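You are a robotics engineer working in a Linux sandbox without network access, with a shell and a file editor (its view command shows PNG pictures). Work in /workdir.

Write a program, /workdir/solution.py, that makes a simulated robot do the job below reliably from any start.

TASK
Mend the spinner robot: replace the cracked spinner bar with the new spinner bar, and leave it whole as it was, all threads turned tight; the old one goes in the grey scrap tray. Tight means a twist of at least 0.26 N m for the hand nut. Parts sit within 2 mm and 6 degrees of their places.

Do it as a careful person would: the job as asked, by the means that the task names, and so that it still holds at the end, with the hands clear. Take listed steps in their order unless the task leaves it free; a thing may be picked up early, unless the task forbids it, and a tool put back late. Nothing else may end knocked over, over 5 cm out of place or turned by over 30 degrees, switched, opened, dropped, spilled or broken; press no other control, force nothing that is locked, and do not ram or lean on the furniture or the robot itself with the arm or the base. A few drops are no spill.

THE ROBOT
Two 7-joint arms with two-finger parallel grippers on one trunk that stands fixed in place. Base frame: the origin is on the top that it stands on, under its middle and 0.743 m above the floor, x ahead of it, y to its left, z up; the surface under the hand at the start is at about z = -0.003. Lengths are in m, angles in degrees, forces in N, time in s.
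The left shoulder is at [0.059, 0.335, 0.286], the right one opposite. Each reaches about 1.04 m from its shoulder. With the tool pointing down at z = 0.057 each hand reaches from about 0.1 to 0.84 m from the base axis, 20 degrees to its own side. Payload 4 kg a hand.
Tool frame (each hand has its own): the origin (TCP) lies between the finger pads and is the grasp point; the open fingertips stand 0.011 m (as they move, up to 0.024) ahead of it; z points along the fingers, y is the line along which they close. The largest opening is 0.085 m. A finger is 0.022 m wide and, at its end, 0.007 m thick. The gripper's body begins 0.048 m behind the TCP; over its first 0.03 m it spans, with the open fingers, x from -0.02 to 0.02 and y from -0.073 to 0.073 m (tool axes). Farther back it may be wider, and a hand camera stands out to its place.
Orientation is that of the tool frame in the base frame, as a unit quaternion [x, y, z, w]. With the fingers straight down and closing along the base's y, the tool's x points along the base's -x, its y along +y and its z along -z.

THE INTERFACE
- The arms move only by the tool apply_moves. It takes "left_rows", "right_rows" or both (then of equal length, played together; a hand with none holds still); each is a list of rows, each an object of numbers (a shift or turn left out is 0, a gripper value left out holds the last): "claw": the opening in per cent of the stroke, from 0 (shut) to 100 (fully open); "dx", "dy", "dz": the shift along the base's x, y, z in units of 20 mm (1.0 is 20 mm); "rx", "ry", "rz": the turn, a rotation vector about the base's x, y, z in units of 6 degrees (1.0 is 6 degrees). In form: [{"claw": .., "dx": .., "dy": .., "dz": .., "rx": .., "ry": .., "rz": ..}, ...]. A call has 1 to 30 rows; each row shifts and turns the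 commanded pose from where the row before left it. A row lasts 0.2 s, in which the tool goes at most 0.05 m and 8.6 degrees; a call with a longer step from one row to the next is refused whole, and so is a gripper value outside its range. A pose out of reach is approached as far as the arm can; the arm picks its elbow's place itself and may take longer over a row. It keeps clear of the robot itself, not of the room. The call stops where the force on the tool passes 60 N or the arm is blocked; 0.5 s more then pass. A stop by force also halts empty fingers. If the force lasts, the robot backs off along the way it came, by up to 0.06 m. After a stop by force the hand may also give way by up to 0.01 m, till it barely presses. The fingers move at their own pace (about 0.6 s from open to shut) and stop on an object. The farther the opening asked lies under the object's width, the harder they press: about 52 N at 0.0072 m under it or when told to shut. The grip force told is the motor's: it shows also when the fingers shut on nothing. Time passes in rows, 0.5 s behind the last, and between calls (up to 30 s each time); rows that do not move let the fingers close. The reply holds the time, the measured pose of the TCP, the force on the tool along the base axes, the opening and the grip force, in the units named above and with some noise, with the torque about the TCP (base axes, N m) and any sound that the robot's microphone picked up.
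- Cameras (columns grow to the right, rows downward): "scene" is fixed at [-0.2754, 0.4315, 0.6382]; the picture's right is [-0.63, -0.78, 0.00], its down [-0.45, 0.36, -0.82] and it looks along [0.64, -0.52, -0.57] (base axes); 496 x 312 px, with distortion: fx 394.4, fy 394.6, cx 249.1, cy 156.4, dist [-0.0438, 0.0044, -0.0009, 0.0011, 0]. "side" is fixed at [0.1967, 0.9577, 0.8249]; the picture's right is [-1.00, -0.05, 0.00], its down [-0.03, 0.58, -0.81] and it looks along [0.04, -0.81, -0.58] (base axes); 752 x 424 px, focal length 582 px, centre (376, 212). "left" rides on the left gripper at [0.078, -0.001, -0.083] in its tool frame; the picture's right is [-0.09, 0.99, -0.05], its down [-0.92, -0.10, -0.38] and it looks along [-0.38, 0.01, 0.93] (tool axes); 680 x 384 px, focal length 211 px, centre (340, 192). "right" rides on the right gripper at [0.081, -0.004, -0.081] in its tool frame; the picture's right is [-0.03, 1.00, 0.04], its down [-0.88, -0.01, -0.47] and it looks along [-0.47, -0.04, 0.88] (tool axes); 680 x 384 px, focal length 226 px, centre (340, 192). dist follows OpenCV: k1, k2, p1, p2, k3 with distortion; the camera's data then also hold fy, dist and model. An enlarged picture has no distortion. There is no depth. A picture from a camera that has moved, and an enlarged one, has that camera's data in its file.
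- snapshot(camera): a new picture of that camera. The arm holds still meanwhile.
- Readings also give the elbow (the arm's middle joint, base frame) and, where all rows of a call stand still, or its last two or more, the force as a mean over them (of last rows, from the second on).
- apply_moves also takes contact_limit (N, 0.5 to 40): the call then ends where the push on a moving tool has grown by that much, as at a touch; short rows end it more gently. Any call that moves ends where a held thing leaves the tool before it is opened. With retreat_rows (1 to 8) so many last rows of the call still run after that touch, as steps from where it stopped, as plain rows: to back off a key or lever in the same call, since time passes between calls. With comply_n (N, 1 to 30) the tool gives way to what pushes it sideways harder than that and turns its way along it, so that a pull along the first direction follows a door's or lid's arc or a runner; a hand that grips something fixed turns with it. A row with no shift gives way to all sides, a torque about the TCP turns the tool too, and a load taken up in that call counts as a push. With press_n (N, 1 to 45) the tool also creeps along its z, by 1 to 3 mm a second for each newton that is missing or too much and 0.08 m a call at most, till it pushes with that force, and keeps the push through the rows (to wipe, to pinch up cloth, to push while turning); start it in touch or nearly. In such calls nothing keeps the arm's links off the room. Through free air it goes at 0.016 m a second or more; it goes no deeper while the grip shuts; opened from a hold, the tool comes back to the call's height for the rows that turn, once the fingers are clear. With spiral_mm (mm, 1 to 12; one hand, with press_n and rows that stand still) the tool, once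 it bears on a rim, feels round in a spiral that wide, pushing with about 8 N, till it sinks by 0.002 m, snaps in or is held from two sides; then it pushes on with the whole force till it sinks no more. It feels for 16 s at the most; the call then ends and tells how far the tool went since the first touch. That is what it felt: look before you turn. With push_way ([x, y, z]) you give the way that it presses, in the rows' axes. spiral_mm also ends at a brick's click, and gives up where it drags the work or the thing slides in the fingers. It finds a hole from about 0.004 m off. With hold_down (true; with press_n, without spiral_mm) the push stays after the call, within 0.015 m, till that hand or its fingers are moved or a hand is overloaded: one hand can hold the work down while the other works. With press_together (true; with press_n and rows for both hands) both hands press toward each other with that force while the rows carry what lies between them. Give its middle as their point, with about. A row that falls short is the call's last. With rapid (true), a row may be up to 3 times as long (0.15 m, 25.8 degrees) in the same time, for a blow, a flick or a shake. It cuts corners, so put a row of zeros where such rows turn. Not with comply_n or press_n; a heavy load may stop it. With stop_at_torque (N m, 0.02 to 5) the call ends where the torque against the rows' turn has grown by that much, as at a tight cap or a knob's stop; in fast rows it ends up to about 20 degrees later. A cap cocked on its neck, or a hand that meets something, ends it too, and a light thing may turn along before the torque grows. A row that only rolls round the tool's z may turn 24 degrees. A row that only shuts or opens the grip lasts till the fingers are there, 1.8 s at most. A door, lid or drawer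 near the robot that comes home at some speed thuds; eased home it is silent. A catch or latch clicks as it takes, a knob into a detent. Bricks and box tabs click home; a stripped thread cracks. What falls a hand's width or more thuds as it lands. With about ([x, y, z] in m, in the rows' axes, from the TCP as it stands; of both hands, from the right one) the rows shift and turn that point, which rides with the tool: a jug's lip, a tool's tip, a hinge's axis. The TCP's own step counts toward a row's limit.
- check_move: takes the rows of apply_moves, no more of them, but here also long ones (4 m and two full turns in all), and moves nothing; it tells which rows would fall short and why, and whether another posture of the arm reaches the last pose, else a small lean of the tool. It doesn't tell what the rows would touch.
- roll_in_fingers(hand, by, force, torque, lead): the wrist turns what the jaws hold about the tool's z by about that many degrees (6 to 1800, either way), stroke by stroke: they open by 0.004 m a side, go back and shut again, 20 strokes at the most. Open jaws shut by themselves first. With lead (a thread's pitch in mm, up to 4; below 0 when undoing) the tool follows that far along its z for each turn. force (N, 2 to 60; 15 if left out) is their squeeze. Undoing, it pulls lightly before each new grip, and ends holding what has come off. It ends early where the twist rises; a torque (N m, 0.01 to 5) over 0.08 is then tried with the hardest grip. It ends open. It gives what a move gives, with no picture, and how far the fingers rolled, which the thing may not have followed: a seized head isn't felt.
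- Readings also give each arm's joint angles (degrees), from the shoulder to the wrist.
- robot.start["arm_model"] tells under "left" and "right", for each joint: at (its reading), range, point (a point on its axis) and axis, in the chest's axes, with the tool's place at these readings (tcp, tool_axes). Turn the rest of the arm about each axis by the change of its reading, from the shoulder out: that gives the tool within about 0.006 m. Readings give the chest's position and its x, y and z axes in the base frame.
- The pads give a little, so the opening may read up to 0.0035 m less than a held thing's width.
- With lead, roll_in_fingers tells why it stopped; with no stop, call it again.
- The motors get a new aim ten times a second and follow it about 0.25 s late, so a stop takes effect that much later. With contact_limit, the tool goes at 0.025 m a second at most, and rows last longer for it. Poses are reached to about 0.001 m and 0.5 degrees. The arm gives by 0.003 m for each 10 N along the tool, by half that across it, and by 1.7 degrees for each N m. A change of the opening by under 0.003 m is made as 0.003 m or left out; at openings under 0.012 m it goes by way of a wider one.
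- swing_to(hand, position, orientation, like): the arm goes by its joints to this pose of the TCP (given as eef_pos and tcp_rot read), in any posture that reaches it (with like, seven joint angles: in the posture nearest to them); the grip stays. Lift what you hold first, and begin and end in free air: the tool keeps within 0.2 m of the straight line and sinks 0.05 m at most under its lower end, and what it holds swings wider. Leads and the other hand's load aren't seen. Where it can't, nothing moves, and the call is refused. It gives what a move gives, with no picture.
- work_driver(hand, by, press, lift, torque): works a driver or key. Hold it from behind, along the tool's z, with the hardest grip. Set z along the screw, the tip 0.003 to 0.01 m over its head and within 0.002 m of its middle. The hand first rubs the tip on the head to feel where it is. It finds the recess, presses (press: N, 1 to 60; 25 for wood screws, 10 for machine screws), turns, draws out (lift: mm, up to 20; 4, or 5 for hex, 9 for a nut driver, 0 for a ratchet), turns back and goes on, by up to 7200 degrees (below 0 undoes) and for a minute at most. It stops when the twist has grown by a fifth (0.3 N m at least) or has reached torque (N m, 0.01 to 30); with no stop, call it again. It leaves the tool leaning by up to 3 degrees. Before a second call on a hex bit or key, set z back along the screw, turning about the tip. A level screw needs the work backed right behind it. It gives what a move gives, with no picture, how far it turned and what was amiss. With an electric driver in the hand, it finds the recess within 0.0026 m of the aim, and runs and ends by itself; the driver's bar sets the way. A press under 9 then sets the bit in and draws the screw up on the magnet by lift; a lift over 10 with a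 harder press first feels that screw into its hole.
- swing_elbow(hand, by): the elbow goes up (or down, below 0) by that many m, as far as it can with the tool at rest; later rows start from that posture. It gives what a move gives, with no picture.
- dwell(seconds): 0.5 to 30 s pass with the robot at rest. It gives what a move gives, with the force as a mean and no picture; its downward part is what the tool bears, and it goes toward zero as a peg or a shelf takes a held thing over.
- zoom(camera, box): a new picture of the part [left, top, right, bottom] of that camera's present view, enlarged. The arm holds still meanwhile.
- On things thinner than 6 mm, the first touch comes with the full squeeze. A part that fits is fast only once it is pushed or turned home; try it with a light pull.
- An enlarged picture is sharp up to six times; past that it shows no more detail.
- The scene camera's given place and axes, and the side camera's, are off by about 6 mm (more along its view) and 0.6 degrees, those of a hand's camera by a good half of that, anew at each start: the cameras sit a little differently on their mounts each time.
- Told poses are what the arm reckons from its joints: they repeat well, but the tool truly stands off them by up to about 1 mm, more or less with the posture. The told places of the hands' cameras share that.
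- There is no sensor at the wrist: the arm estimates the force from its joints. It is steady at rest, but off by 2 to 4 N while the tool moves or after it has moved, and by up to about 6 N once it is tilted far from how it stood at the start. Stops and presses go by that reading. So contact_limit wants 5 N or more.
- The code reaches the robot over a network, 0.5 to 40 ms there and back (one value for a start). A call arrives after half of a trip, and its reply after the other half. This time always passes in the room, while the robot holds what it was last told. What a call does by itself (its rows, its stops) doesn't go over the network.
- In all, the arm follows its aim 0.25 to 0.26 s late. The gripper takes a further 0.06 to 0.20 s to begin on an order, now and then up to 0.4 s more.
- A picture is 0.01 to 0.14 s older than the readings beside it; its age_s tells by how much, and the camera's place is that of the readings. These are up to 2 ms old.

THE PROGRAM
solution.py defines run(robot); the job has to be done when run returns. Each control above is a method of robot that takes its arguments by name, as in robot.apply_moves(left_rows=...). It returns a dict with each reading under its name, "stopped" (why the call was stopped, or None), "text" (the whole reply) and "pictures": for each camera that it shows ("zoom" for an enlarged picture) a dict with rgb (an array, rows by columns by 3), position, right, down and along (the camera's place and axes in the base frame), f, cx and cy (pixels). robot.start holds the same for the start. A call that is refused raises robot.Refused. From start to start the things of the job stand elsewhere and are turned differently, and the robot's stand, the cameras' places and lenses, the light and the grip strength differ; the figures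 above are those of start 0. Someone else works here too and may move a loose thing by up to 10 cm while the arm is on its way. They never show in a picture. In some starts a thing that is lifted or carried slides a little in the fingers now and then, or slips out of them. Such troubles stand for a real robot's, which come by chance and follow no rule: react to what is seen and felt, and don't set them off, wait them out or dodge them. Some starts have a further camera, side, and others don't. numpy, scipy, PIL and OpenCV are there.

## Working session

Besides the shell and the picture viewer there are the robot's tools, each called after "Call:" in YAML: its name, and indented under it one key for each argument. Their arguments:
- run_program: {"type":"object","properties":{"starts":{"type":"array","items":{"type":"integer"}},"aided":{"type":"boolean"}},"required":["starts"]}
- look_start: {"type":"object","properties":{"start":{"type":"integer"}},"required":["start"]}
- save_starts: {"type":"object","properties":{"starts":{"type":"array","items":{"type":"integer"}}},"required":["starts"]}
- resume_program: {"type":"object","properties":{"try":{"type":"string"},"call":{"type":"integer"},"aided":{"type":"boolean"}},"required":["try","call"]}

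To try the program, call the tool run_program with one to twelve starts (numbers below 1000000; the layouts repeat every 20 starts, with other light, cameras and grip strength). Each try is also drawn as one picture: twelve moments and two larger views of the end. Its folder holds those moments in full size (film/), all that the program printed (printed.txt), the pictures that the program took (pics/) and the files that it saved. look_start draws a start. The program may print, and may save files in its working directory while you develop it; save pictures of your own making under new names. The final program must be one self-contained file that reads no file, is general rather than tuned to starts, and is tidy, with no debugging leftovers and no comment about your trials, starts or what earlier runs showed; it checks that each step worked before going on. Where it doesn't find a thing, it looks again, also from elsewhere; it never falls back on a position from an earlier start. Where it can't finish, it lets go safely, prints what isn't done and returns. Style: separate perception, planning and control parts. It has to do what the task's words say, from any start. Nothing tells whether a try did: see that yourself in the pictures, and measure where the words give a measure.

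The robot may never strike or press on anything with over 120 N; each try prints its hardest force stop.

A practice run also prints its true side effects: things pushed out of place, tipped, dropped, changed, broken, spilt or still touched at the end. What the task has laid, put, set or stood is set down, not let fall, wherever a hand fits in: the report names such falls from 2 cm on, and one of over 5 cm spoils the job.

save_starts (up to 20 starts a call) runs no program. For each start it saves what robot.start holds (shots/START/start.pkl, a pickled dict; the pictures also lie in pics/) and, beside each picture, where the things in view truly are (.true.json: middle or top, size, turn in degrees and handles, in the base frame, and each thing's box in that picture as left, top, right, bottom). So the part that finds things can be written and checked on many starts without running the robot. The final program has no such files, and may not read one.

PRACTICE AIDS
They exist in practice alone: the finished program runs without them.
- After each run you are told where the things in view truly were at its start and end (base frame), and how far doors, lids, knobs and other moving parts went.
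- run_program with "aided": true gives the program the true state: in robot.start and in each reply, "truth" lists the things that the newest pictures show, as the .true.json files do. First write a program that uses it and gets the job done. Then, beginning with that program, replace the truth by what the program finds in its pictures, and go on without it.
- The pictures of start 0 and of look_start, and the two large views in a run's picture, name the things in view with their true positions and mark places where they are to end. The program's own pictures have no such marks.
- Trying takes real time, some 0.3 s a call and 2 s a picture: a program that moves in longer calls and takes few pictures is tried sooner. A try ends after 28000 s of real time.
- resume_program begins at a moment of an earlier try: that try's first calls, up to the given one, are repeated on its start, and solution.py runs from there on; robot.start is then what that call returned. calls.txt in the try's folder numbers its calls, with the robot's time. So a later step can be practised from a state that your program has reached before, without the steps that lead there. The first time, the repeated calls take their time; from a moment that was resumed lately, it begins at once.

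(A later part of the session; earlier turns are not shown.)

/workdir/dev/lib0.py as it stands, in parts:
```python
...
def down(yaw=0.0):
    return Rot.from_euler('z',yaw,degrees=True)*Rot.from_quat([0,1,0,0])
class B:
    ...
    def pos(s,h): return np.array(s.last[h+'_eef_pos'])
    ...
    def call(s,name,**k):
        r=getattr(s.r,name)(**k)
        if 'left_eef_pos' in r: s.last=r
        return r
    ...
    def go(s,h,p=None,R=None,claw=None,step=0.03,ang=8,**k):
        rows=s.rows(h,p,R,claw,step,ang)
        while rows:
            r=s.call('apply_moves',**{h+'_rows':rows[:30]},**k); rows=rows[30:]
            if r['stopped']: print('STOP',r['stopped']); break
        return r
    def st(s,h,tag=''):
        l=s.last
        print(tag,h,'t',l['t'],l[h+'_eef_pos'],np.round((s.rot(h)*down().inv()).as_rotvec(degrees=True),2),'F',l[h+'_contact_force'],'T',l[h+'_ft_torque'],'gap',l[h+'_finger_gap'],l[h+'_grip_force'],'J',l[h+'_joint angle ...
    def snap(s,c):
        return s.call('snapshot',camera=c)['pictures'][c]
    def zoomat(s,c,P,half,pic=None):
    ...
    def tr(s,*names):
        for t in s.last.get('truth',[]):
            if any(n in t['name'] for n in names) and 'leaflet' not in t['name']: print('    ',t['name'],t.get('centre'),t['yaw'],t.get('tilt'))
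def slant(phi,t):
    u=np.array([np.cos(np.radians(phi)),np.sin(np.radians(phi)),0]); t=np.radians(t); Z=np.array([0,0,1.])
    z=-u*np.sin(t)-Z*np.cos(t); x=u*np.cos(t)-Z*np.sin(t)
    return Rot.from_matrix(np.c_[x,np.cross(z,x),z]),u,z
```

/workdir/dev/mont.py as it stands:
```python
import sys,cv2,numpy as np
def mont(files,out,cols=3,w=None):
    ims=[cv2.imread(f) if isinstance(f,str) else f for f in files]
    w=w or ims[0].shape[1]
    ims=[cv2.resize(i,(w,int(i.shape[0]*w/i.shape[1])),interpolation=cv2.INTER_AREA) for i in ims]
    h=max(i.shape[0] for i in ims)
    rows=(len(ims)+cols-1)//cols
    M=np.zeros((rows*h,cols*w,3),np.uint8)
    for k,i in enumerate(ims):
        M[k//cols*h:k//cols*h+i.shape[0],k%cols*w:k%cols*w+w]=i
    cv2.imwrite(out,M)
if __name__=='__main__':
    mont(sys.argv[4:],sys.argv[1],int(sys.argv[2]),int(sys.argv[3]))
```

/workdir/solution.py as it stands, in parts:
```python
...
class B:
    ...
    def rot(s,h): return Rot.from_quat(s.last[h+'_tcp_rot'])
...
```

Call:
resume_program:
  try: "004_start2"
  call: 45
  aided: true

```text
start 2: the program ran to its end; ended at 291 s after 47 calls; force stops 0; side effects: the hand isn't clear of spinner knob; spinner knob was turned back after it was tightened; picture: runs/005_start2/film.png
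truly, at the start (base frame, m): spinner robot middle [0.35, 0.022, 0.052], turned -94.0 degrees; new spinner bar middle [0.248, 0.187, 0.011], turned -89.0 degrees; clamp collar middle [0.355, 0.021, 0.07], turned -94.0 degrees; hand nut middle [0.355, 0.021, 0.082], turned -94.0 degrees; shaft cap middle [0.355, 0.021, 0.1], turned -94.0 degrees; cracked spinner bar middle [0.355, 0.021, 0.06], turned -94.0 degrees; grey scrap tray top [0.323, -0.166, 0.008], turned 84.0 degrees; spinner robot leaflet middle [0.572, -0.026, 0.127], turned -91.0 degrees; scrap tray middle [0.323, -0.166, 0.017], turned 84.0 degrees; spinner work board middle [0.3, 0.028, -0.001], turned -98.0 degrees
truly, at the end (base frame, m): spinner robot middle [0.354, 0.027, 0.052], turned -75.0 degrees; new spinner bar middle [0.249, 0.187, 0.011], turned -89.0 degrees; clamp collar middle [0.358, 0.028, 0.07], turned -75.0 degrees; hand nut middle [0.358, 0.029, 0.09], turned -21.0 degrees; shaft cap middle [0.361, 0.139, 0.012], turned -73.0 degrees; cracked spinner bar middle [0.358, 0.029, 0.06], turned -75.0 degrees; grey scrap tray top [0.323, -0.166, 0.008], turned 84.0 degrees; spinner work board middle [0.3, 0.028, -0.001], turned -98.0 degrees; spinner robot leaflet middle [0.572, -0.026, 0.127], turned -91.0 degrees; scrap tray middle [0.323, -0.166, 0.017], turned 84.0 degrees
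  
2 [0.3544, 0.0206, 0.1029] yaw -29.9 F[-2.2, -1.1, 2.7] Tz -0.15 gap 0.0312  
3 [0.3545, 0.0205, 0.1029] yaw -28.4 F[-2.7, -2.3, 2.8] Tz -0.21 gap 0.0312  
4 [0.3548, 0.021, 0.1029] yaw -26.9 F[-1.0, 0.0, 3.6] Tz -0.18 gap 0.0312  
5 [0.3548, 0.0209, 0.1029] yaw -25.3 F[-1.2, -0.8, 3.2] Tz -0.19 gap 0.0312  
     spinner robot [0.356, 0.018, 0.052] -92.0 0
     hand nut [0.361, 0.018, 0.082] -85.0 0
[0.3548, 0.0209, 0.1029] yaw -25.2 F[-3.0, 2.5, 16.6] Tz -0.14 gap 0.0312  
0 [0.3548, 0.0207, 0.1029] yaw -23.9 F[-3.0, 1.5, 16.9] Tz -0.13 gap 0.0312  
1 [0.3547, 0.0205, 0.1029] yaw -22.3 F[-1.9, 1.2, 15.5] Tz -0.16 gap 0.0312  
2 [0.3547, 0.0204, 0.1029] yaw -20.9 F[-1.3, 1.0, 15.5] Tz -0.14 gap 0.0312  
3 [0.3547, 0.0203, 0.1029] yaw -19.3 F[-4.1, -0.1, 15.9] Tz -0.13 gap 0.0312  
4 [0.3547, 0.0201, 0.1029] yaw -17.7 F[-4.7, 0.0, 15.1] Tz -0.15 gap 0.0312  
5 [0.3546, 0.0199, 0.1031] yaw -16.4 F[-5.4, -1.5, 15.7] Tz -0.05 gap 0.0312  
6 [0.3546, 0.0198, 0.1031] yaw -14.7 F[-3.9, -0.8, 15.5] Tz -0.08 gap 0.0312  
7 [0.3546, 0.0196, 0.1031] yaw -13.4 F[-3.9, -0.7, 15.3] Tz -0.08 gap 0.0312  
     spinner robot [0.356, 0.018, 0.052] -92.0 0
     hand nut [0.361, 0.018, 0.082] -73.0 0
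0 [0.3545, 0.0187, 0.1028] yaw -4.8 F[-2.3, -3.1, 13.6] Tz -0.14 gap 0.0312  
1 [0.3546, 0.0178, 0.1031] yaw 3.7 F[-3.5, -3.4, 14.3] Tz -0.15 gap 0.0312  
2 [0.3548, 0.0171, 0.1032] yaw 11.7 F[-1.5, -5.9, 13.9] Tz -0.07 gap 0.0312  
3 [0.3553, 0.0163, 0.103] yaw 20.2 F[-1.4, -6.9, 12.9] Tz -0.12 gap 0.0312  
4 [0.3557, 0.0158, 0.1031] yaw 28.6 F[-1.5, -6.4, 14.8] Tz -0.15 gap 0.0312  
5 [0.3561, 0.0155, 0.1035] yaw 36.9 F[-0.3, -7.2, 14.9] Tz -0.2 gap 0.0312  
     spinner robot [0.357, 0.019, 0.052] -91.0 0
     hand nut [0.361, 0.019, 0.083] -23.0 0
[0.3573, 0.0213, 0.1035] yaw 37.6 F[2.2, -2.4, 2.6] Tz -0.23 gap 0.0312  
[0.3618, 0.0269, 0.1064] yaw -142.3 F[0.8, 0.2, -0.6] Tz -0.16 gap 0.0461  
['t: 141.4', 'fingers rolled: -720.0', 'strokes: 5']
     spinner robot [0.357, 0.026, 0.052] -82.0 0
     hand nut [0.362, 0.027, 0.085] -22.0 0
[0.3608, 0.028, 0.1097] yaw -141.3 F[0.3, 0.8, -0.1] Tz -0.05 gap 0.0473  
['t: 215.7', 'fingers rolled: -720.0', 'strokes: 6']
     spinner robot [0.357, 0.028, 0.052] -80.0 0
     hand nut [0.361, 0.029, 0.087] -21.0 0
[0.3592, 0.0284, 0.1162] yaw -141.1 F[0.2, -0.5, -1.2] Tz -0.22 gap 0.0473  
['t: 290.6', 'fingers rolled: -720.0', 'strokes: 6']
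     spinner robot [0.354, 0.027, 0.052] -75.0 0
     hand nut [0.358, 0.029, 0.09] -21.0 0
```

```bash
cd /workdir; head -32 $(ls -d runs/* | tail -1)/printed.txt
```

```text
STOP stopped in row 13 (left hand): the force on the tool changed by as much as was asked; the commanded pose now lies on the row's line, as far along as the tool got
[0.3596, 0.1401, 0.0308] yaw -0.1 F[0.8, -0.1, 1.1] Tz -0.13 gap 0.0168 stopped in row 13 (left hand): the force on the tool changed by as much as was asked; the commanded pose now lies on the row's line, as far along as the tool got 
[0.3539, 0.0198, 0.103] yaw -34.3 F[-1.4, -3.3, 2.0] Tz -0.21 gap 0.0312  
0 [0.3545, 0.0205, 0.1029] yaw -32.9 F[-0.3, -2.0, 2.2] Tz -0.22 gap 0.0312  
1 [0.3545, 0.0207, 0.1029] yaw -31.3 F[-0.7, -2.2, 2.9] Tz -0.07 gap 0.0312  
2 [0.3544, 0.0206, 0.1029] yaw -29.9 F[-2.2, -1.1, 2.7] Tz -0.15 gap 0.0312  
3 [0.3545, 0.0205, 0.1029] yaw -28.4 F[-2.7, -2.3, 2.8] Tz -0.21 gap 0.0312  
4 [0.3548, 0.021, 0.1029] yaw -26.9 F[-1.0, 0.0, 3.6] Tz -0.18 gap 0.0312  
5 [0.3548, 0.0209, 0.1029] yaw -25.3 F[-1.2, -0.8, 3.2] Tz -0.19 gap 0.0312  
     spinner robot [0.356, 0.018, 0.052] -92.0 0
     hand nut [0.361, 0.018, 0.082] -85.0 0
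[0.3548, 0.0209, 0.1029] yaw -25.2 F[-3.0, 2.5, 16.6] Tz -0.14 gap 0.0312  
0 [0.3548, 0.0207, 0.1029] yaw -23.9 F[-3.0, 1.5, 16.9] Tz -0.13 gap 0.0312  
1 [0.3547, 0.0205, 0.1029] yaw -22.3 F[-1.9, 1.2, 15.5] Tz -0.16 gap 0.0312  
2 [0.3547, 0.0204, 0.1029] yaw -20.9 F[-1.3, 1.0, 15.5] Tz -0.14 gap 0.0312  
3 [0.3547, 0.0203, 0.1029] yaw -19.3 F[-4.1, -0.1, 15.9] Tz -0.13 gap 0.0312  
4 [0.3547, 0.0201, 0.1029] yaw -17.7 F[-4.7, 0.0, 15.1] Tz -0.15 gap 0.0312  
5 [0.3546, 0.0199, 0.1031] yaw -16.4 F[-5.4, -1.5, 15.7] Tz -0.05 gap 0.0312  
6 [0.3546, 0.0198, 0.1031] yaw -14.7 F[-3.9, -0.8, 15.5] Tz -0.08 gap 0.0312  
7 [0.3546, 0.0196, 0.1031] yaw -13.4 F[-3.9, -0.7, 15.3] Tz -0.08 gap 0.0312  
     spinner robot [0.356, 0.018, 0.052] -92.0 0
     hand nut [0.361, 0.018, 0.082] -73.0 0
0 [0.3545, 0.0187, 0.1028] yaw -4.8 F[-2.3, -3.1, 13.6] Tz -0.14 gap 0.0312  
1 [0.3546, 0.0178, 0.1031] yaw 3.7 F[-3.5, -3.4, 14.3] Tz -0.15 gap 0.0312  
2 [0.3548, 0.0171, 0.1032] yaw 11.7 F[-1.5, -5.9, 13.9] Tz -0.07 gap 0.0312  
3 [0.3553, 0.0163, 0.103] yaw 20.2 F[-1.4, -6.9, 12.9] Tz -0.12 gap 0.0312  
4 [0.3557, 0.0158, 0.1031] yaw 28.6 F[-1.5, -6.4, 14.8] Tz -0.15 gap 0.0312  
5 [0.3561, 0.0155, 0.1035] yaw 36.9 F[-0.3, -7.2, 14.9] Tz -0.2 gap 0.0312  
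     spinner robot [0.357, 0.019, 0.052] -91.0 0
     hand nut [0.361, 0.019, 0.083] -23.0 0
[0.3573, 0.0213, 0.1035] yaw 37.6 F[2.2, -2.4, 2.6] Tz -0.23 gap 0.0312  
[0.3618, 0.0269, 0.1064] yaw -142.3 F[0.8, 0.2, -0.6] Tz -0.16 gap 0.0461  
```

```bash
cd /workdir; python3 dev/mont.py dev/a.png 2 680 $(ls runs/005_start2/pics/*zoom.png | tail -4)
```

```text
(no output)
```

View /workdir/dev/a.png

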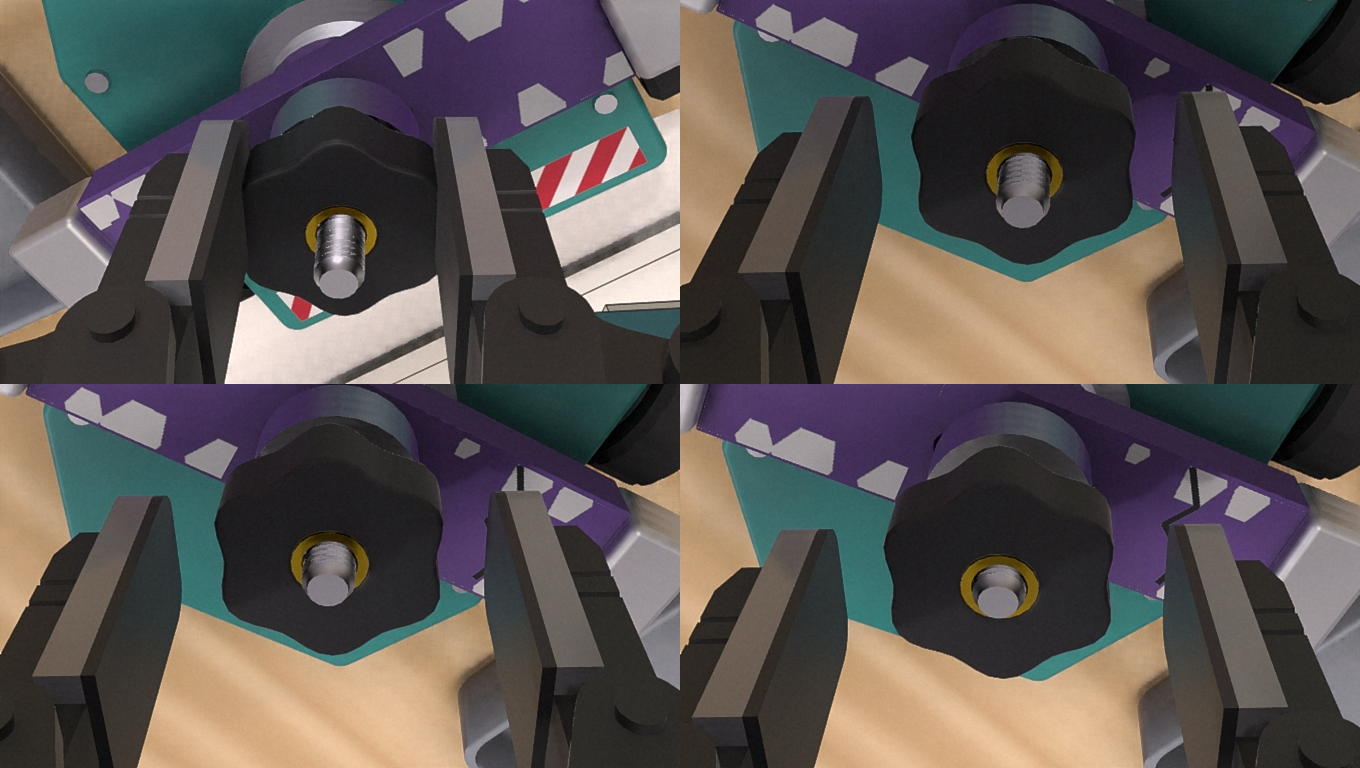

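```bash
cd /workdir; cat > dev/kin.py <<'E'
import numpy as np
from scipy.spatial.transform import Rotation as Rot
from scipy.optimize import least_squares
def fk(m,q,chest):
    R=np.eye(3); t=np.zeros(3); pts=[]
    for a,p,q0,qi in zip(m['axis'],m['point'],m['at'],q):
        pts.append(R@p+t+chest)
        a=np.array(a); Ri=Rot.from_rotvec(a/np.linalg.norm(a)*np.radians(qi-q0)).as_matrix()
        t=t+R@(p-Ri@p); R=R@Ri
    return R@m['tcp']+t+chest, R@np.array(m['tool_axes']).T, pts
def ik(m,chest,p,R,q0,w=0.002):
    lo,hi=np.array(m['range']).T
    def f(q):
        a,b,_=fk(m,q,chest)
        return np.r_[(a-p)*100,Rot.from_matrix(b@R.as_matrix().T).as_rotvec()*20,w*(q-q0)]
    s=least_squares(f,np.clip(q0,lo+9,hi-9),bounds=(lo+8,hi-8))
    return s.x,np.linalg.norm(s.fun[:6])
E
cat > dev/t1.py <<'E'
import sys,pickle,json,glob; sys.path.insert(0,'dev')
from kin import *; from lib0 import *
np.set_printoptions(precision=3,suppress=True,linewidth=200)
for s in (0,2,3,4,5,6,10,15,19):
    d=pickle.load(open(f'shots/{s}/start.pkl','rb')); T={}
    for f in glob.glob(f'shots/{s}/pics/*.true.json'):
        for t in json.load(open(f))['things']: T[t['name']]=t
    bar=np.array(T['cracked spinner bar']['centre']); phi=T['cracked spinner bar']['yaw']
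    ch=np.array(d['chest position'])
    for az in (-75,-55):
        _,u,_=slant(phi,48); R,_,z=slant(az,48)
        p=bar+u*0.03-z*0.024+[0,0,0.012]
        q,e=ik(d['arm_model']['right'],ch,p,R,np.array([0,30,0,125,-70,60,0.]))
        pts=fk(d['arm_model']['right'],q,ch)[2]
        print(s,phi,az,q.round(),round(e,3),pts[3],pts[5],np.linalg.norm(pts[5]-pts[1]).round(3))
    for nm,p in (('shaft',bar+[0,0,0.02]),('new',np.array(T['new spinner bar']['centre'])+[0,0,0.02]),('tray',np.array(T['scrap tray']['centre'])+[0,0,0.02])):
        q,e=ik(d['arm_model']['left'],ch,p,down(),np.array(d['left_joint angles']))
        print('   left',nm,q.round(),round(e,3))
E
python3 dev/t1.py
```

```text
0 -48.0 -75 [ 12.  43.   2. 118. -70.  54. -24.] 0.001 [ 0.341 -0.275  0.594] [ 0.445 -0.256  0.298] 0.392
0 -48.0 -55 [ 17.  48.   6. 101. -53.  68. -30.] 0.001 [ 0.361 -0.242  0.566] [ 0.523 -0.22   0.298] 0.476
   left shaft [ 30.  38. -26. 104.  23.  43. 112.] 0.002
   left new [ -4.  72. -85. 137.  74.  74.  51.] 2.608
   left tray [ 51.  59. -22.  64.  22.  60. 106.] 0.001
2 -94.0 -75 [ 13.  42.   0. 122. -74.  51. -20.] 0.001 [ 0.336 -0.273  0.598] [ 0.417 -0.248  0.295] 0.366
2 -94.0 -55 [ 18.  47.   5. 106. -55.  64. -27.] 0.001 [ 0.353 -0.239  0.574] [ 0.495 -0.212  0.295] 0.451
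   left shaft [  8.  52. -63. 107.  56.  59.  84.] 0.002
   left new [-11.  72. -85. 137.  76.  74.  57.] 1.997
   left tray [ 35.  65. -58.  79.  57.  67.  80.] 0.002
3 -69.0 -75 [  4.  39.   4. 130. -69.  54. -13.] 0.0 [ 0.327 -0.314  0.611] [ 0.388 -0.321  0.302] 0.328
3 -69.0 -55 [ 11.  43.   7. 115. -51.  64. -19.] 0.001 [ 0.344 -0.28   0.592] [ 0.466 -0.284  0.302] 0.408
   left shaft [ 47.  37. -14. 101.  12.  43. 113.] 0.002
   left new [-20.  66. -82. 137.  77.  67.  68.] 0.598
   left tray [ 60.  67. -12.  42.  11.  72. 112.] 0.001
4 -117.0 -75 [  5.  41.   4. 127. -69.  54. -14.] 0.0 [ 0.337 -0.31   0.602] [ 0.403 -0.315  0.295] 0.343
4 -117.0 -55 [ 12.  45.   7. 111. -51.  65. -20.] 0.001 [ 0.354 -0.275  0.582] [ 0.482 -0.279  0.295] 0.424
   left shaft [ 42.  40. -15.  97.  14.  45. 116.] 0.001
   left new [ 17.  33.  -8. 133.  17.  15. 139.] 0.002
   left tray [ 56.  64. -13.  51.  12.  66. 114.] 0.001
5 -78.0 -75 [  8.  40.  -6. 137. -84.  45.  -5.] 0.005 [ 0.327 -0.298  0.61 ] [ 0.339 -0.268  0.297] 0.287
5 -78.0 -55 [ 17.  42.   2. 122. -59.  56. -18.] 0.001 [ 0.331 -0.255  0.599] [ 0.417 -0.232  0.297] 0.371
   left shaft [ 34.  35. -32. 114.  29.  39.  95.] 0.002
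   left new [ -1.  72. -86. 137.  68.  75.  49.] 5.135
   left tray [ 49.  61. -29.  65.  29.  61. 101.] 0.002
6 -78.0 -75 [ -1.  39.   7. 133. -64.  55.  -7.] 0.0 [ 0.325 -0.342  0.612] [ 0.365 -0.364  0.301] 0.307
6 -78.0 -55 [  6.  42.   8. 119. -48.  64. -14.] 0.001 [ 0.341 -0.305  0.598] [ 0.443 -0.328  0.301] 0.383
   left shaft [ 54.  39. -10.  96.   9.  46. 111.] 0.002
   left new [  7.  65. -80. 137.  78.  65.  41.] 0.486
   left tray [ 60.  68.  -9.  40.   8.  73. 115.] 0.001
10 -107.0 -75 [ 34.  49.  -5. 100. -79.  41. -43.] 0.002 [ 0.327 -0.159  0.562] [ 0.442 -0.045  0.292] 0.477
10 -107.0 -55 [ 37.  56.   3.  82. -61.  62. -50.] 0.002 [ 0.343 -0.127  0.523] [ 0.52  -0.009  0.292] 0.561
   left shaft [  43.   30.   34.  125.  -30.   34. -167.] 0.002
   left new [  38.   33.   23.  137.  -31.   24. -167.] 3.616
   left tray [  88.   88.  101.   98.  -88.  100. -167.] 0.958
15 -91.0 -75 [ 20.  45.  -0. 110. -74.  50. -33.] 0.001 [ 0.344 -0.232  0.581] [ 0.464 -0.179  0.295] 0.431
15 -91.0 -55 [ 24.  51.   5.  92. -56.  67. -38.] 0.002 [ 0.363 -0.2    0.547] [ 0.542 -0.142  0.295] 0.517
   left shaft [  74.   46.   62.  112.  -51.   55. -167.] 0.002
   left new [  -4.   31.    3.  137.   -6.   17. -167.] 1.696
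   left tray [  90.   78.   86.   93.  -88.   85. -167.] 5.256
19 -124.0 -75 [ 20.  41.  -5. 128. -88.  44. -15.] 0.001 [ 0.32  -0.242  0.605] [ 0.365 -0.194  0.297] 0.334
19 -124.0 -55 [ 24.  45.   0. 112. -62.  56. -28.] 0.001 [ 0.331 -0.214  0.586] [ 0.443 -0.158  0.297] 0.42
   left shaft [167. -64.  93. 124.  69.  67.  72.] 2.595
   left new [167. -36. 144. 137.  47.  28. 116.] 2.79
   left tray [167. -89.  93. 116.  90.  52.  77.] 15.634
```

```bash
cd /workdir; cat dev/kin.py dev/lib0.py > dev/lib1.py; cat >> dev/lib1.py <<'E'
np.set_printoptions(precision=4,suppress=True,linewidth=200)
def short(r,h='left'):
    R=Rot.from_quat(r[h+'_tcp_rot']).as_matrix()
    return f"{r['t']} {r[h+'_eef_pos']} hd {np.degrees(np.arctan2(R[1,0],R[0,0])):.1f} F{r[h+'_contact_force']} Tz {r[h+'_ft_torque'][2]} gap {r[h+'_finger_gap']} J7 {r[h+'_joint angles'][6]} {(r['stopped'] or '')[:70]} {r.get('heard','')}"
def tru(b,n):
    for t in b.last['truth']:
        if t['name']==n: return np.array(t['centre']),t['yaw'],t['tilt']
def turn(b,h,deg,dz=0,claw=None,rate=23.9,**k):
    n=int(np.ceil(abs(deg)/rate)); row={'rz':deg/n/6}
    if dz: row['dz']=dz/n/0.02
    return b.call('apply_moves',**{h+'_rows':([{'claw':claw}] if claw is not None else [])+[row]*n},**k)
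E
cat dev/lib1.py > solution.py; cat >> solution.py <<'E'
def run(robot):
    b=B(robot); h='left'
    c=tru(b,'shaft cap')[0]; bar,phi,_=tru(b,'cracked spinner bar'); nut=tru(b,'hand nut')[0]
    _,u,_=slant(phi,56); R,_,z=slant(-65,56)
    p=bar+u*0.035+[0,0,0.006]-R.apply([0.011,0,0.024])
    q,e=ik(robot.start['arm_model']['right'],np.array(robot.start['chest position']),p+[0,-0.03,0.12],R,np.array([0,30,0,125,-70,60,0.]))
    b.call('apply_moves',right_rows=[{'claw':0}])
    b.call('swing_to',hand='right',position=list(p+[0,-0.03,0.12]),orientation=list(R.as_quat()),like=list(q)); b.st('right'); print(q)
    b.go('right',p+[0,0,0.01],R); b.st('right')
    r=b.go('right',p-[0,0,0.01],step=0.001,contact_limit=8); print(short(r,'right'),p)
    r=b.call('apply_moves',right_rows=[{'dz':-0.1},{'dz':-0.1},{},{}]); print(short(r,'right')); b.tr('spinner robot')
    b.go(h,c+[0,0,0.08],down(-20),claw=45)
    b.go(h,c+[0,0,0.018],down(-20),step=0.01); print(short(b.last))
    for i in range(3): print(short(b.call('dwell',seconds=1)))
    b.zoomat('side',c+[0,0,.05],0.13); b.zoomat('scene',c+[0,0,.05],0.13); b.snap('right')
    b.call('apply_moves',left_rows=[{'claw':0}]); print(short(b.last))
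    for i in range(8):
        r=b.call('apply_moves',left_rows=[{'dz':0.03},{}]); print(short(r))
    b.go(h,b.pos(h)+[0,0,0.03]); b.tr('spinner robot','cap')
    b.go(h,[0.38,0.15,0.15],down()); b.snap('right')
    b.go('right',p+[0,0,0.02],step=0.005); b.go('right',p+[0,-0.2,0.15]); b.st('right'); b.tr('spinner robot')
    b.go(h,[0.38,0.15,0.04])
    r=b.go(h,[0.38,0.15,0.02],step=0.001,contact_limit=5); print(short(r))
    b.call('apply_moves',left_rows=[{'claw':55}]); b.go(h,[0.38,0.15,0.16])
    nut,ny,_=tru(b,'hand nut'); g=nut+[0,0,0.019]
    y0=(ny+30)%60-30
    b.go(h,g+[0,0,0.06],down(y0)); b.go(h,g,down(y0),step=0.01); print(short(b.last))
    for i in range(30):
        r=b.call('apply_moves',left_rows=[{'claw':30}])
        if i==0: print('closed',short(r),tru(b,'hand nut'))
        try: r=turn(b,h,240,0.00125*2/3)
        except robot.Refused as e:
            if i==0: print(e)
            r=turn(b,h,240); r=b.call('apply_moves',left_rows=[{'dz':0.00125*2/3/0.02}])
        print(i,short(r),tru(b,'hand nut'),tru(b,'cracked spinner bar'))
        r=turn(b,h,-240,claw=52)
        if i%6==5: b.zoomat(h,nut+[0,0,0.01],0.04)
E
```

```text
(no output)
```

Call:
run_program:
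  starts: [2]
  aided: true

```text
start 2: the program ran to its end; ended at 316 s after 135 calls; force stops 0; side effects: the hand isn't clear of spinner knob; picture: runs/006_start2/film.png
truly, at the start (base frame, m): spinner robot middle [0.35, 0.022, 0.052], turned -94.0 degrees; new spinner bar middle [0.248, 0.187, 0.011], turned -89.0 degrees; clamp collar middle [0.355, 0.021, 0.07], turned -94.0 degrees; hand nut middle [0.355, 0.021, 0.082], turned -94.0 degrees; shaft cap middle [0.355, 0.021, 0.1], turned -94.0 degrees; cracked spinner bar middle [0.355, 0.021, 0.06], turned -94.0 degrees; grey scrap tray top [0.323, -0.166, 0.008], turned 84.0 degrees; spinner robot leaflet middle [0.572, -0.026, 0.127], turned -91.0 degrees; scrap tray middle [0.323, -0.166, 0.017], turned 84.0 degrees; spinner work board middle [0.3, 0.028, -0.001], turned -98.0 degrees
truly, at the end (base frame, m): spinner robot middle [0.35, 0.019, 0.052], turned -73.0 degrees; new spinner bar middle [0.248, 0.187, 0.011], turned -89.0 degrees; clamp collar middle [0.355, 0.021, 0.07], turned -72.0 degrees; hand nut middle [0.355, 0.021, 0.091], turned 42.0 degrees; shaft cap middle [0.38, 0.15, 0.012], turned -74.0 degrees; cracked spinner bar middle [0.355, 0.021, 0.06], turned -72.0 degrees; grey scrap tray top [0.323, -0.166, 0.008], turned 84.0 degrees; spinner work board middle [0.3, 0.028, -0.001], turned -98.0 degrees; spinner robot leaflet middle [0.572, -0.026, 0.127], turned -91.0 degrees; scrap tray middle [0.323, -0.166, 0.017], turned 84.0 degrees; grease tin middle [0.606, -0.45, 0.011], turned -50.0 degrees
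p 0.0312 J7 -81.8   (array([0.355, 0.021, 0.092]), 146.0, 0) (array([0.355, 0.021, 0.06 ]), -72.0, 0)
16 197.2 [0.3549, 0.0202, 0.1201] hd 85.9 F[-0.6, -1.0, -0.4] Tz -0.04 gap 0.0312 J7 -81.8   (array([0.355, 0.021, 0.092]), 26.0, 0) (array([0.355, 0.021, 0.06 ]), -72.0, 0)
17 205.7 [0.355, 0.0208, 0.122] hd 86.1 F[0.3, 1.1, 2.1] Tz -0.15 gap 0.0252 J7 -79.6   (array([0.355, 0.02 , 0.091]), -109.0, 0) (array([0.355, 0.021, 0.06 ]), -72.0, 0)
18 214.4 [0.3553, 0.0202, 0.123] hd 86.1 F[-0.3, 0.1, -0.4] Tz -0.07 gap 0.0252 J7 -79.8   (array([0.355, 0.02 , 0.091]), -7.0, 0) (array([0.355, 0.021, 0.06 ]), -72.0, 0)
19 223.3 [0.3547, 0.0206, 0.1234] hd 85.7 F[0.4, 0.7, 0.4] Tz -0.13 gap 0.0252 J7 -80.4   (array([0.355, 0.021, 0.091]), 42.0, 0) (array([0.355, 0.021, 0.06 ]), -72.0, 0)
20 232.0 [0.3547, 0.0202, 0.1248] hd 85.5 F[1.2, 0.5, 0.0] Tz -0.16 gap 0.0252 J7 -78.7   (array([0.355, 0.021, 0.091]), 42.0, 0) (array([0.355, 0.021, 0.06 ]), -72.0, 0)
21 240.7 [0.3549, 0.0203, 0.1263] hd 86.0 F[0.4, 0.0, 0.4] Tz -0.14 gap 0.0252 J7 -80.4   (array([0.355, 0.021, 0.091]), 42.0, 0) (array([0.355, 0.021, 0.06 ]), -72.0, 0)
22 249.4 [0.3549, 0.0204, 0.1277] hd 85.7 F[1.0, 0.1, 0.3] Tz -0.13 gap 0.0252 J7 -82.1   (array([0.355, 0.021, 0.091]), 42.0, 0) (array([0.355, 0.021, 0.06 ]), -72.0, 0)
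23 258.3 [0.3551, 0.0206, 0.1277] hd 86.0 F[0.7, 0.5, -0.3] Tz -0.11 gap 0.0252 J7 -81.8   (array([0.355, 0.021, 0.091]), 42.0, 0) (array([0.355, 0.021, 0.06 ]), -72.0, 0)
24 267.4 [0.3549, 0.0206, 0.1286] hd 85.7 F[1.4, 0.9, -0.1] Tz -0.16 gap 0.0252 J7 -80.4   (array([0.355, 0.021, 0.091]), 42.0, 0) (array([0.355, 0.021, 0.06 ]), -72.0, 0)
25 276.5 [0.3553, 0.0206, 0.1298] hd 85.6 F[0.3, 0.8, 0.0] Tz -0.13 gap 0.0252 J7 -81.7   (array([0.355, 0.021, 0.091]), 42.0, 0) (array([0.355, 0.021, 0.06 ]), -72.0, 0)
26 285.1 [0.3547, 0.0202, 0.1319] hd 86.0 F[0.0, 1.2, 0.7] Tz -0.08 gap 0.0252 J7 -82.5   (array([0.355, 0.021, 0.091]), 42.0, 0) (array([0.355, 0.021, 0.06 ]), -72.0, 0)
27 294.1 [0.3548, 0.0204, 0.132] hd 85.9 F[0.7, -0.4, 1.1] Tz -0.07 gap 0.0252 J7 -80.6   (array([0.355, 0.021, 0.091]), 42.0, 0) (array([0.355, 0.021, 0.06 ]), -72.0, 0)
28 303.0 [0.3546, 0.0206, 0.1335] hd 86.0 F[1.4, 0.4, -0.4] Tz -0.1 gap 0.0252 J7 -82.6   (array([0.355, 0.021, 0.091]), 42.0, 0) (array([0.355, 0.021, 0.06 ]), -72.0, 0)
29 311.8 [0.355, 0.0202, 0.1351] hd 85.8 F[0.9, 0.8, 0.3] Tz -0.1 gap 0.0252 J7 -81.8   (array([0.355, 0.021, 0.091]), 42.0, 0) (array([0.355, 0.021, 0.06 ]), -72.0, 0)
```

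```bash
cd /workdir; head -38 $(ls -d runs/* | tail -1)/printed.txt
```

```text
 right t 11.0 [0.3583, -0.057, 0.209] [ 55.37 -35.46 104.43] F [-0.5, 0.0, 1.7] T [-0.1, 0.06, -0.15] gap 0.0 42.9 J [6.3, 32.8, 1.1, 112.2, -55.4, 73.0, -34.0] None
[  7.7736  32.8359   3.0425 112.2384 -55.977   73.8049 -33.585 ]
 right t 12.3 [0.3579, -0.0254, 0.098] [ 55.54 -35.48 104.48] F [-1.4, 0.2, -0.2] T [0.21, 0.13, -0.32] gap 0.0 42.8 J [9.3, 47.9, -0.8, 113.4, -64.0, 62.3, -20.5] None
STOP stopped in row 17 (right hand): the force on the tool changed by as much as was asked; the commanded pose now lies on the row's line, as far along as the tool got
16.2 [0.3584, -0.0257, 0.0863] hd -65.1 F[0.5, 2.0, 0.5] Tz -0.09 gap 0.0 J7 -19.5 stopped in row 17 (right hand): the force on the tool changed by as mu  [ 0.3584 -0.0264  0.0885]
17.6 [0.3585, -0.0258, 0.0862] hd -65.0 F[-0.1, 0.3, 9.0] Tz -0.08 gap 0.0 J7 -19.2  
     spinner robot [0.35, 0.022, 0.052] -94.0 0
22.2 [0.3548, 0.0204, 0.1176] hd 160.2 F[1.3, 0.5, 0.2] Tz -0.04 gap 0.0379 J7 109.2  
23.7 [0.3552, 0.0208, 0.1179] hd 160.2 F[1.2, 0.5, 0.5] Tz -0.03 gap 0.0379 J7 109.2  
25.2 [0.3552, 0.0209, 0.1179] hd 160.2 F[1.2, 0.6, 0.4] Tz -0.03 gap 0.0379 J7 109.3  
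26.7 [0.3552, 0.0208, 0.1179] hd 160.2 F[1.2, 0.6, 0.5] Tz -0.03 gap 0.0379 J7 109.2  
27.7 [0.3556, 0.0218, 0.1181] hd 160.3 F[1.9, 3.2, 1.0] Tz -0.04 gap 0.0168 J7 109.3  
28.6 [0.3556, 0.0217, 0.1181] hd 160.3 F[2.0, 3.1, 0.9] Tz -0.04 gap 0.0168 J7 109.3  
29.6 [0.3556, 0.0217, 0.1181] hd 160.3 F[2.1, 3.5, -1.5] Tz -0.05 gap 0.0168 J7 109.3  
30.5 [0.3556, 0.0217, 0.1181] hd 160.2 F[2.4, 3.4, -1.6] Tz -0.05 gap 0.0168 J7 109.3  
31.4 [0.3556, 0.0217, 0.1181] hd 160.2 F[2.7, 3.1, -3.9] Tz -0.06 gap 0.0168 J7 109.3  
32.3 [0.3555, 0.0216, 0.1182] hd 160.2 F[2.9, 2.8, -6.4] Tz -0.05 gap 0.0168 J7 109.3  
33.2 [0.3555, 0.0216, 0.1182] hd 160.2 F[2.7, 2.7, -6.6] Tz -0.04 gap 0.0168 J7 109.3  
34.1 [0.3555, 0.0209, 0.1227] hd 160.2 F[1.1, 2.9, 0.1] Tz -0.12 gap 0.0168 J7 109.6  pop
35.1 [0.3556, 0.021, 0.1228] hd 160.2 F[0.8, 0.9, -0.4] Tz -0.11 gap 0.0168 J7 109.7  
     spinner robot [0.35, 0.022, 0.052] -94.0 0
     shaft cap [0.355, 0.02, 0.135] -94.0 0
 right t 41.5 [0.3576, -0.2272, 0.2392] [ 55.48 -35.44 104.23] F [-0.5, 1.0, 0.9] T [-0.04, 0.27, -0.29] gap 0.0 42.6 J [-11.3, 31.1, 9.3, 107.5, -39.7, 90.6, -25.7] None
     spinner robot [0.35, 0.022, 0.052] -94.0 0
STOP stopped in row 13 (left hand): the force on the tool changed by as much as was asked; the commanded pose now lies on the row's line, as far along as the tool got
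46.0 [0.3804, 0.1504, 0.0302] hd 179.9 F[0.6, -0.2, 0.9] Tz 0.02 gap 0.0168 J7 93.2 stopped in row 13 (left hand): the force on the tool changed by as muc 
51.8 [0.3546, 0.0205, 0.1012] hd -154.2 F[1.5, 0.2, -0.2] Tz -0.07 gap 0.0473 J7 70.1  
closed 53.0 [0.3545, 0.0212, 0.1011] hd -154.1 F[-1.2, 1.9, 0.7] Tz -0.03 gap 0.0312 J7 69.5   (array([0.355, 0.021, 0.082]), -94.0, 0)
0 56.6 [0.3548, 0.0203, 0.1021] hd 85.8 F[1.5, 0.3, 0.0] Tz -0.15 gap 0.0312 J7 -81.6   (array([0.355, 0.019, 0.083]), 146.0, 0) (array([0.355, 0.02 , 0.06 ]), -84.0, 0)
1 65.5 [0.3555, 0.02, 0.1043] hd 85.9 F[1.4, -2.3, 1.4] Tz 0.0 gap 0.0312 J7 -81.6   (array([0.356, 0.021, 0.084]), 26.0, 0) (array([0.356, 0.021, 0.06 ]), -83.0, 0)
2 73.9 [0.3544, 0.0204, 0.1053] hd 86.1 F[1.4, 1.0, 2.7] Tz -0.09 gap 0.0312 J7 -81.2   (array([0.355, 0.02 , 0.085]), -94.0, 0) (array([0.355, 0.02 , 0.06 ]), -83.0, 0)
3 82.8 [0.3551, 0.0204, 0.1058] hd 85.9 F[1.1, 0.1, 0.6] Tz -0.22 gap 0.0312 J7 -80.5   (array([0.356, 0.021, 0.086]), 146.0, 0) (array([0.356, 0.021, 0.06 ]), -82.0, 0)
4 91.6 [0.3542, 0.021, 0.1073] hd 85.9 F[-0.9, 1.5, 1.4] Tz -0.22 gap 0.0312 J7 -81.9   (array([0.354, 0.02 , 0.086]), 26.0, 0) (array([0.354, 0.02 , 0.06 ]), -83.0, 0)
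5 100.2 [0.3552, 0.0206, 0.1081] hd 85.7 F[1.5, -0.6, 0.9] Tz -0.07 gap 0.0312 J7 -83.0   (array([0.356, 0.021, 0.087]), -94.0, 0) (array([0.356, 0.022, 0.06 ]), -81.0, 0)
6 108.8 [0.3546, 0.0202, 0.1089] hd 86.0 F[1.4, 0.3, -0.8] Tz -0.15 gap 0.0312 J7 -79.8   (array([0.355, 0.019, 0.088]), 146.0, 0) (array([0.355, 0.019, 0.06 ]), -79.0, 0)
7 117.5 [0.355, 0.0205, 0.1102] hd 85.9 F[0.1, -2.0, 0.5] Tz 0.01 gap 0.0312 J7 -81.6   (array([0.355, 0.021, 0.089]), 26.0, 0) (array([0.355, 0.021, 0.06 ]), -77.0, 0)
8 126.3 [0.3546, 0.0206, 0.1119] hd 85.7 F[1.3, 0.7, 2.9] Tz -0.06 gap 0.0312 J7 -81.0   (array([0.355, 0.02 , 0.089]), -94.0, 0) (array([0.355, 0.021, 0.06 ]), -77.0, 0)
9 135.2 [0.3555, 0.0203, 0.1124] hd 86.0 F[1.2, -0.5, 0.3] Tz -0.15 gap 0.0312 J7 -82.1   (array([0.356, 0.02 , 0.09 ]), 146.0, 0) (array([0.356, 0.021, 0.06 ]), -74.0, 0)
```

```bash
cd /workdir; R=$(ls -d runs/* | tail -1); sed -n 39,45p $R/printed.txt; python3 dev/mont.py dev/a.png 3 600 $(ls $R/pics/*zoom.png | head -5)  $(ls $R/pics/*right.png | tail -1)
```

```text
10 144.0 [0.3541, 0.0206, 0.1135] hd 85.7 F[-1.0, 0.5, -0.2] Tz -0.18 gap 0.0312 J7 -82.1   (array([0.355, 0.02 , 0.091]), 26.0, 0) (array([0.354, 0.021, 0.06 ]), -72.0, 0)
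11 152.5 [0.3543, 0.0204, 0.1145] hd 86.1 F[-0.8, -0.5, 0.0] Tz -0.19 gap 0.0312 J7 -80.6   (array([0.355, 0.021, 0.092]), -94.0, 1) (array([0.355, 0.021, 0.06 ]), -72.0, 0)
12 161.2 [0.3544, 0.0206, 0.1162] hd 85.8 F[0.0, -0.3, -0.4] Tz -0.08 gap 0.0312 J7 -82.9   (array([0.355, 0.02 , 0.092]), 146.0, 0) (array([0.355, 0.021, 0.06 ]), -72.0, 0)
13 170.2 [0.3543, 0.0206, 0.1176] hd 85.5 F[0.0, -0.3, -0.5] Tz -0.08 gap 0.0312 J7 -81.9   (array([0.355, 0.021, 0.092]), 25.0, 0) (array([0.355, 0.021, 0.06 ]), -72.0, 0)
14 179.2 [0.3545, 0.0206, 0.1182] hd 85.7 F[0.1, 1.6, -0.4] Tz -0.11 gap 0.0312 J7 -82.3   (array([0.355, 0.02 , 0.092]), -95.0, 0) (array([0.355, 0.021, 0.06 ]), -72.0, 0)
15 187.8 [0.3547, 0.0203, 0.1192] hd 85.8 F[0.7, 0.6, 0.5] Tz -0.25 gap 0.0312 J7 -81.8   (array([0.355, 0.021, 0.092]), 146.0, 0) (array([0.355, 0.021, 0.06 ]), -72.0, 0)
16 197.2 [0.3549, 0.0202, 0.1201] hd 85.9 F[-0.6, -1.0, -0.4] Tz -0.04 gap 0.0312 J7 -81.8   (array([0.355, 0.021, 0.092]), 26.0, 0) (array([0.355, 0.021, 0.06 ]), -72.0, 0)
```

View /workdir/dev/a.png

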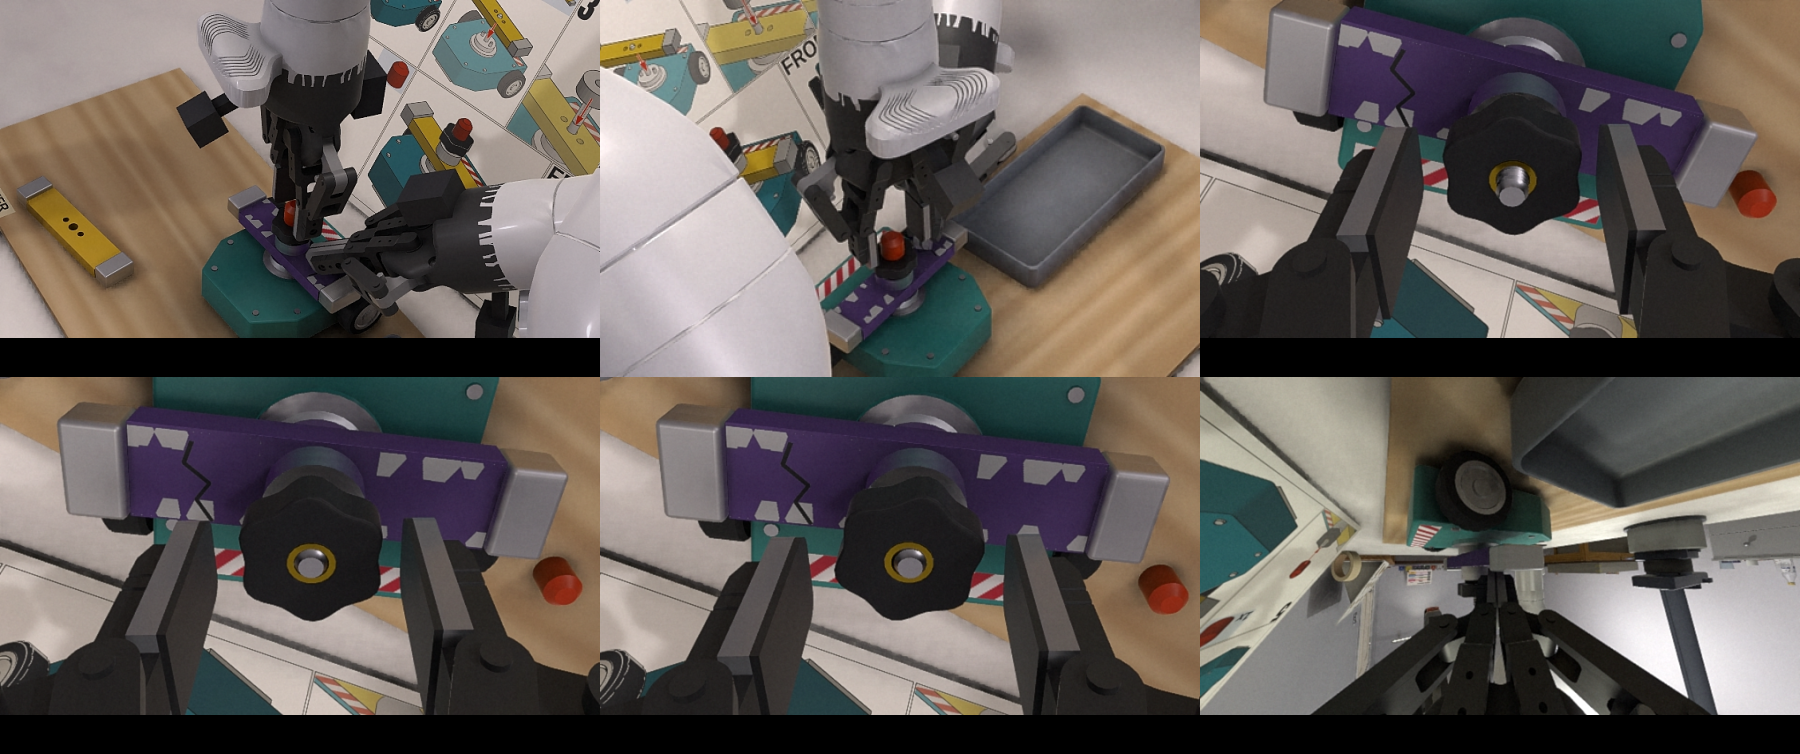

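```bash
cd /workdir; grep -E " 170.2 " runs/006_start2/calls.txt; cat >> dev/lib1.py <<'E'
def setdown(b,h,p,R,claw,zt=0.16):
    b.go(h,[*b.pos(h)[:2],zt],step=0.012); b.go(h,[p[0],p[1],zt],R); b.go(h,np.array(p)+[0,0,0.008],R)
    r=b.call('apply_moves',**{h+'_rows':[{'dz':-0.1}]*10},contact_limit=5); print('set',short(r,h))
    b.call('apply_moves',**{h+'_rows':[{'claw':claw}]}); b.go(h,[p[0],p[1],zt],R)
def pick(b,h,p,R,claw,zt=0.16):
    b.go(h,[p[0],p[1],zt],R,claw=claw); b.go(h,p,R,step=0.015)
    r=b.call('apply_moves',**{h+'_rows':[{'claw':0}]}); print('pick',short(r,h))
def tip(b,h,d=0.018): return b.pos(h)+b.rot(h).apply([0,0,d])
E
cat dev/lib1.py > solution.py; cat >> solution.py <<'E'
def run(robot):
    b=B(robot); h='left'; b.snap(h)
    for i in range(4):
        r=b.call('apply_moves',left_rows=[{'dz':0.1},{}]); print(short(r),tru(b,'hand nut'),tru(b,'cracked spinner bar'))
    b.go(h,b.pos(h)+[0,0,0.03]); b.zoomat(h,tip(b,h),0.025); turn(b,h,-240)
    setdown(b,h,[0.32,0.15,0.028],down(0),60)
    b.zoomat(h,[0.32,0.15,0.01],0.04)
    b.go(h,[0.355,0.021,0.16]); b.snap(h)
    c,phi,_=tru(b,'clamp collar'); b.zoomat(h,c,0.03); b.zoomat(h,c-[0,0,0.03],0.07)
    pick(b,h,c+[0,0,0.019],down(0),52)
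    b.go(h,b.pos(h)+[0,0,0.045],step=0.005); b.zoomat(h,tip(b,h),0.025);print(short(b.last)); b.tr('spinner robot','collar')
    setdown(b,h,[0.38,0.22,0.028],down(0),55)
    b.zoomat(h,[0.38,0.22,0.01],0.04)
    b.go(h,[0.355,0.021,0.16]); b.snap(h)
    c,phi,_=tru(b,'cracked spinner bar'); b.zoomat(h,c,0.03)
    pick(b,h,c+[0,0,0.018],down(phi+180),60)
    for i in range(5):
        r=b.call('apply_moves',left_rows=[{'dz':0.1},{}]); print(short(r),tru(b,'spinner robot'))
    b.go(h,b.pos(h)+[0,0,0.05],step=0.005); b.zoomat(h,tip(b,h),0.06); b.snap('right')
    t,ty,_=tru(b,'scrap tray')
    setdown(b,h,[t[0],t[1],0.033],down(ty),55)
    b.snap(h)
    for y,dz in ((0,0.14),(90,0.14),(180,0.14),(180,0.2)):
        b.go(h,[c[0],c[1],dz],down(y)); b.call('dwell',seconds=0.5); b.zoomat(h,c-[0,0,0.015],0.07)
        if dz<0.15: b.zoomat(h,c+[0,0,0.01],0.028)
    R,u,z=slant(phi,50)
    b.go(h,[0.38,0.2,0.2],down(90))
    b.go('right',c+u*0.1+[0,0,0.06],R); b.call('dwell',seconds=0.5); b.zoomat('right',c+[0,0,0.01],0.04)
E
```

```text
80 170.2 s apply_moves
```

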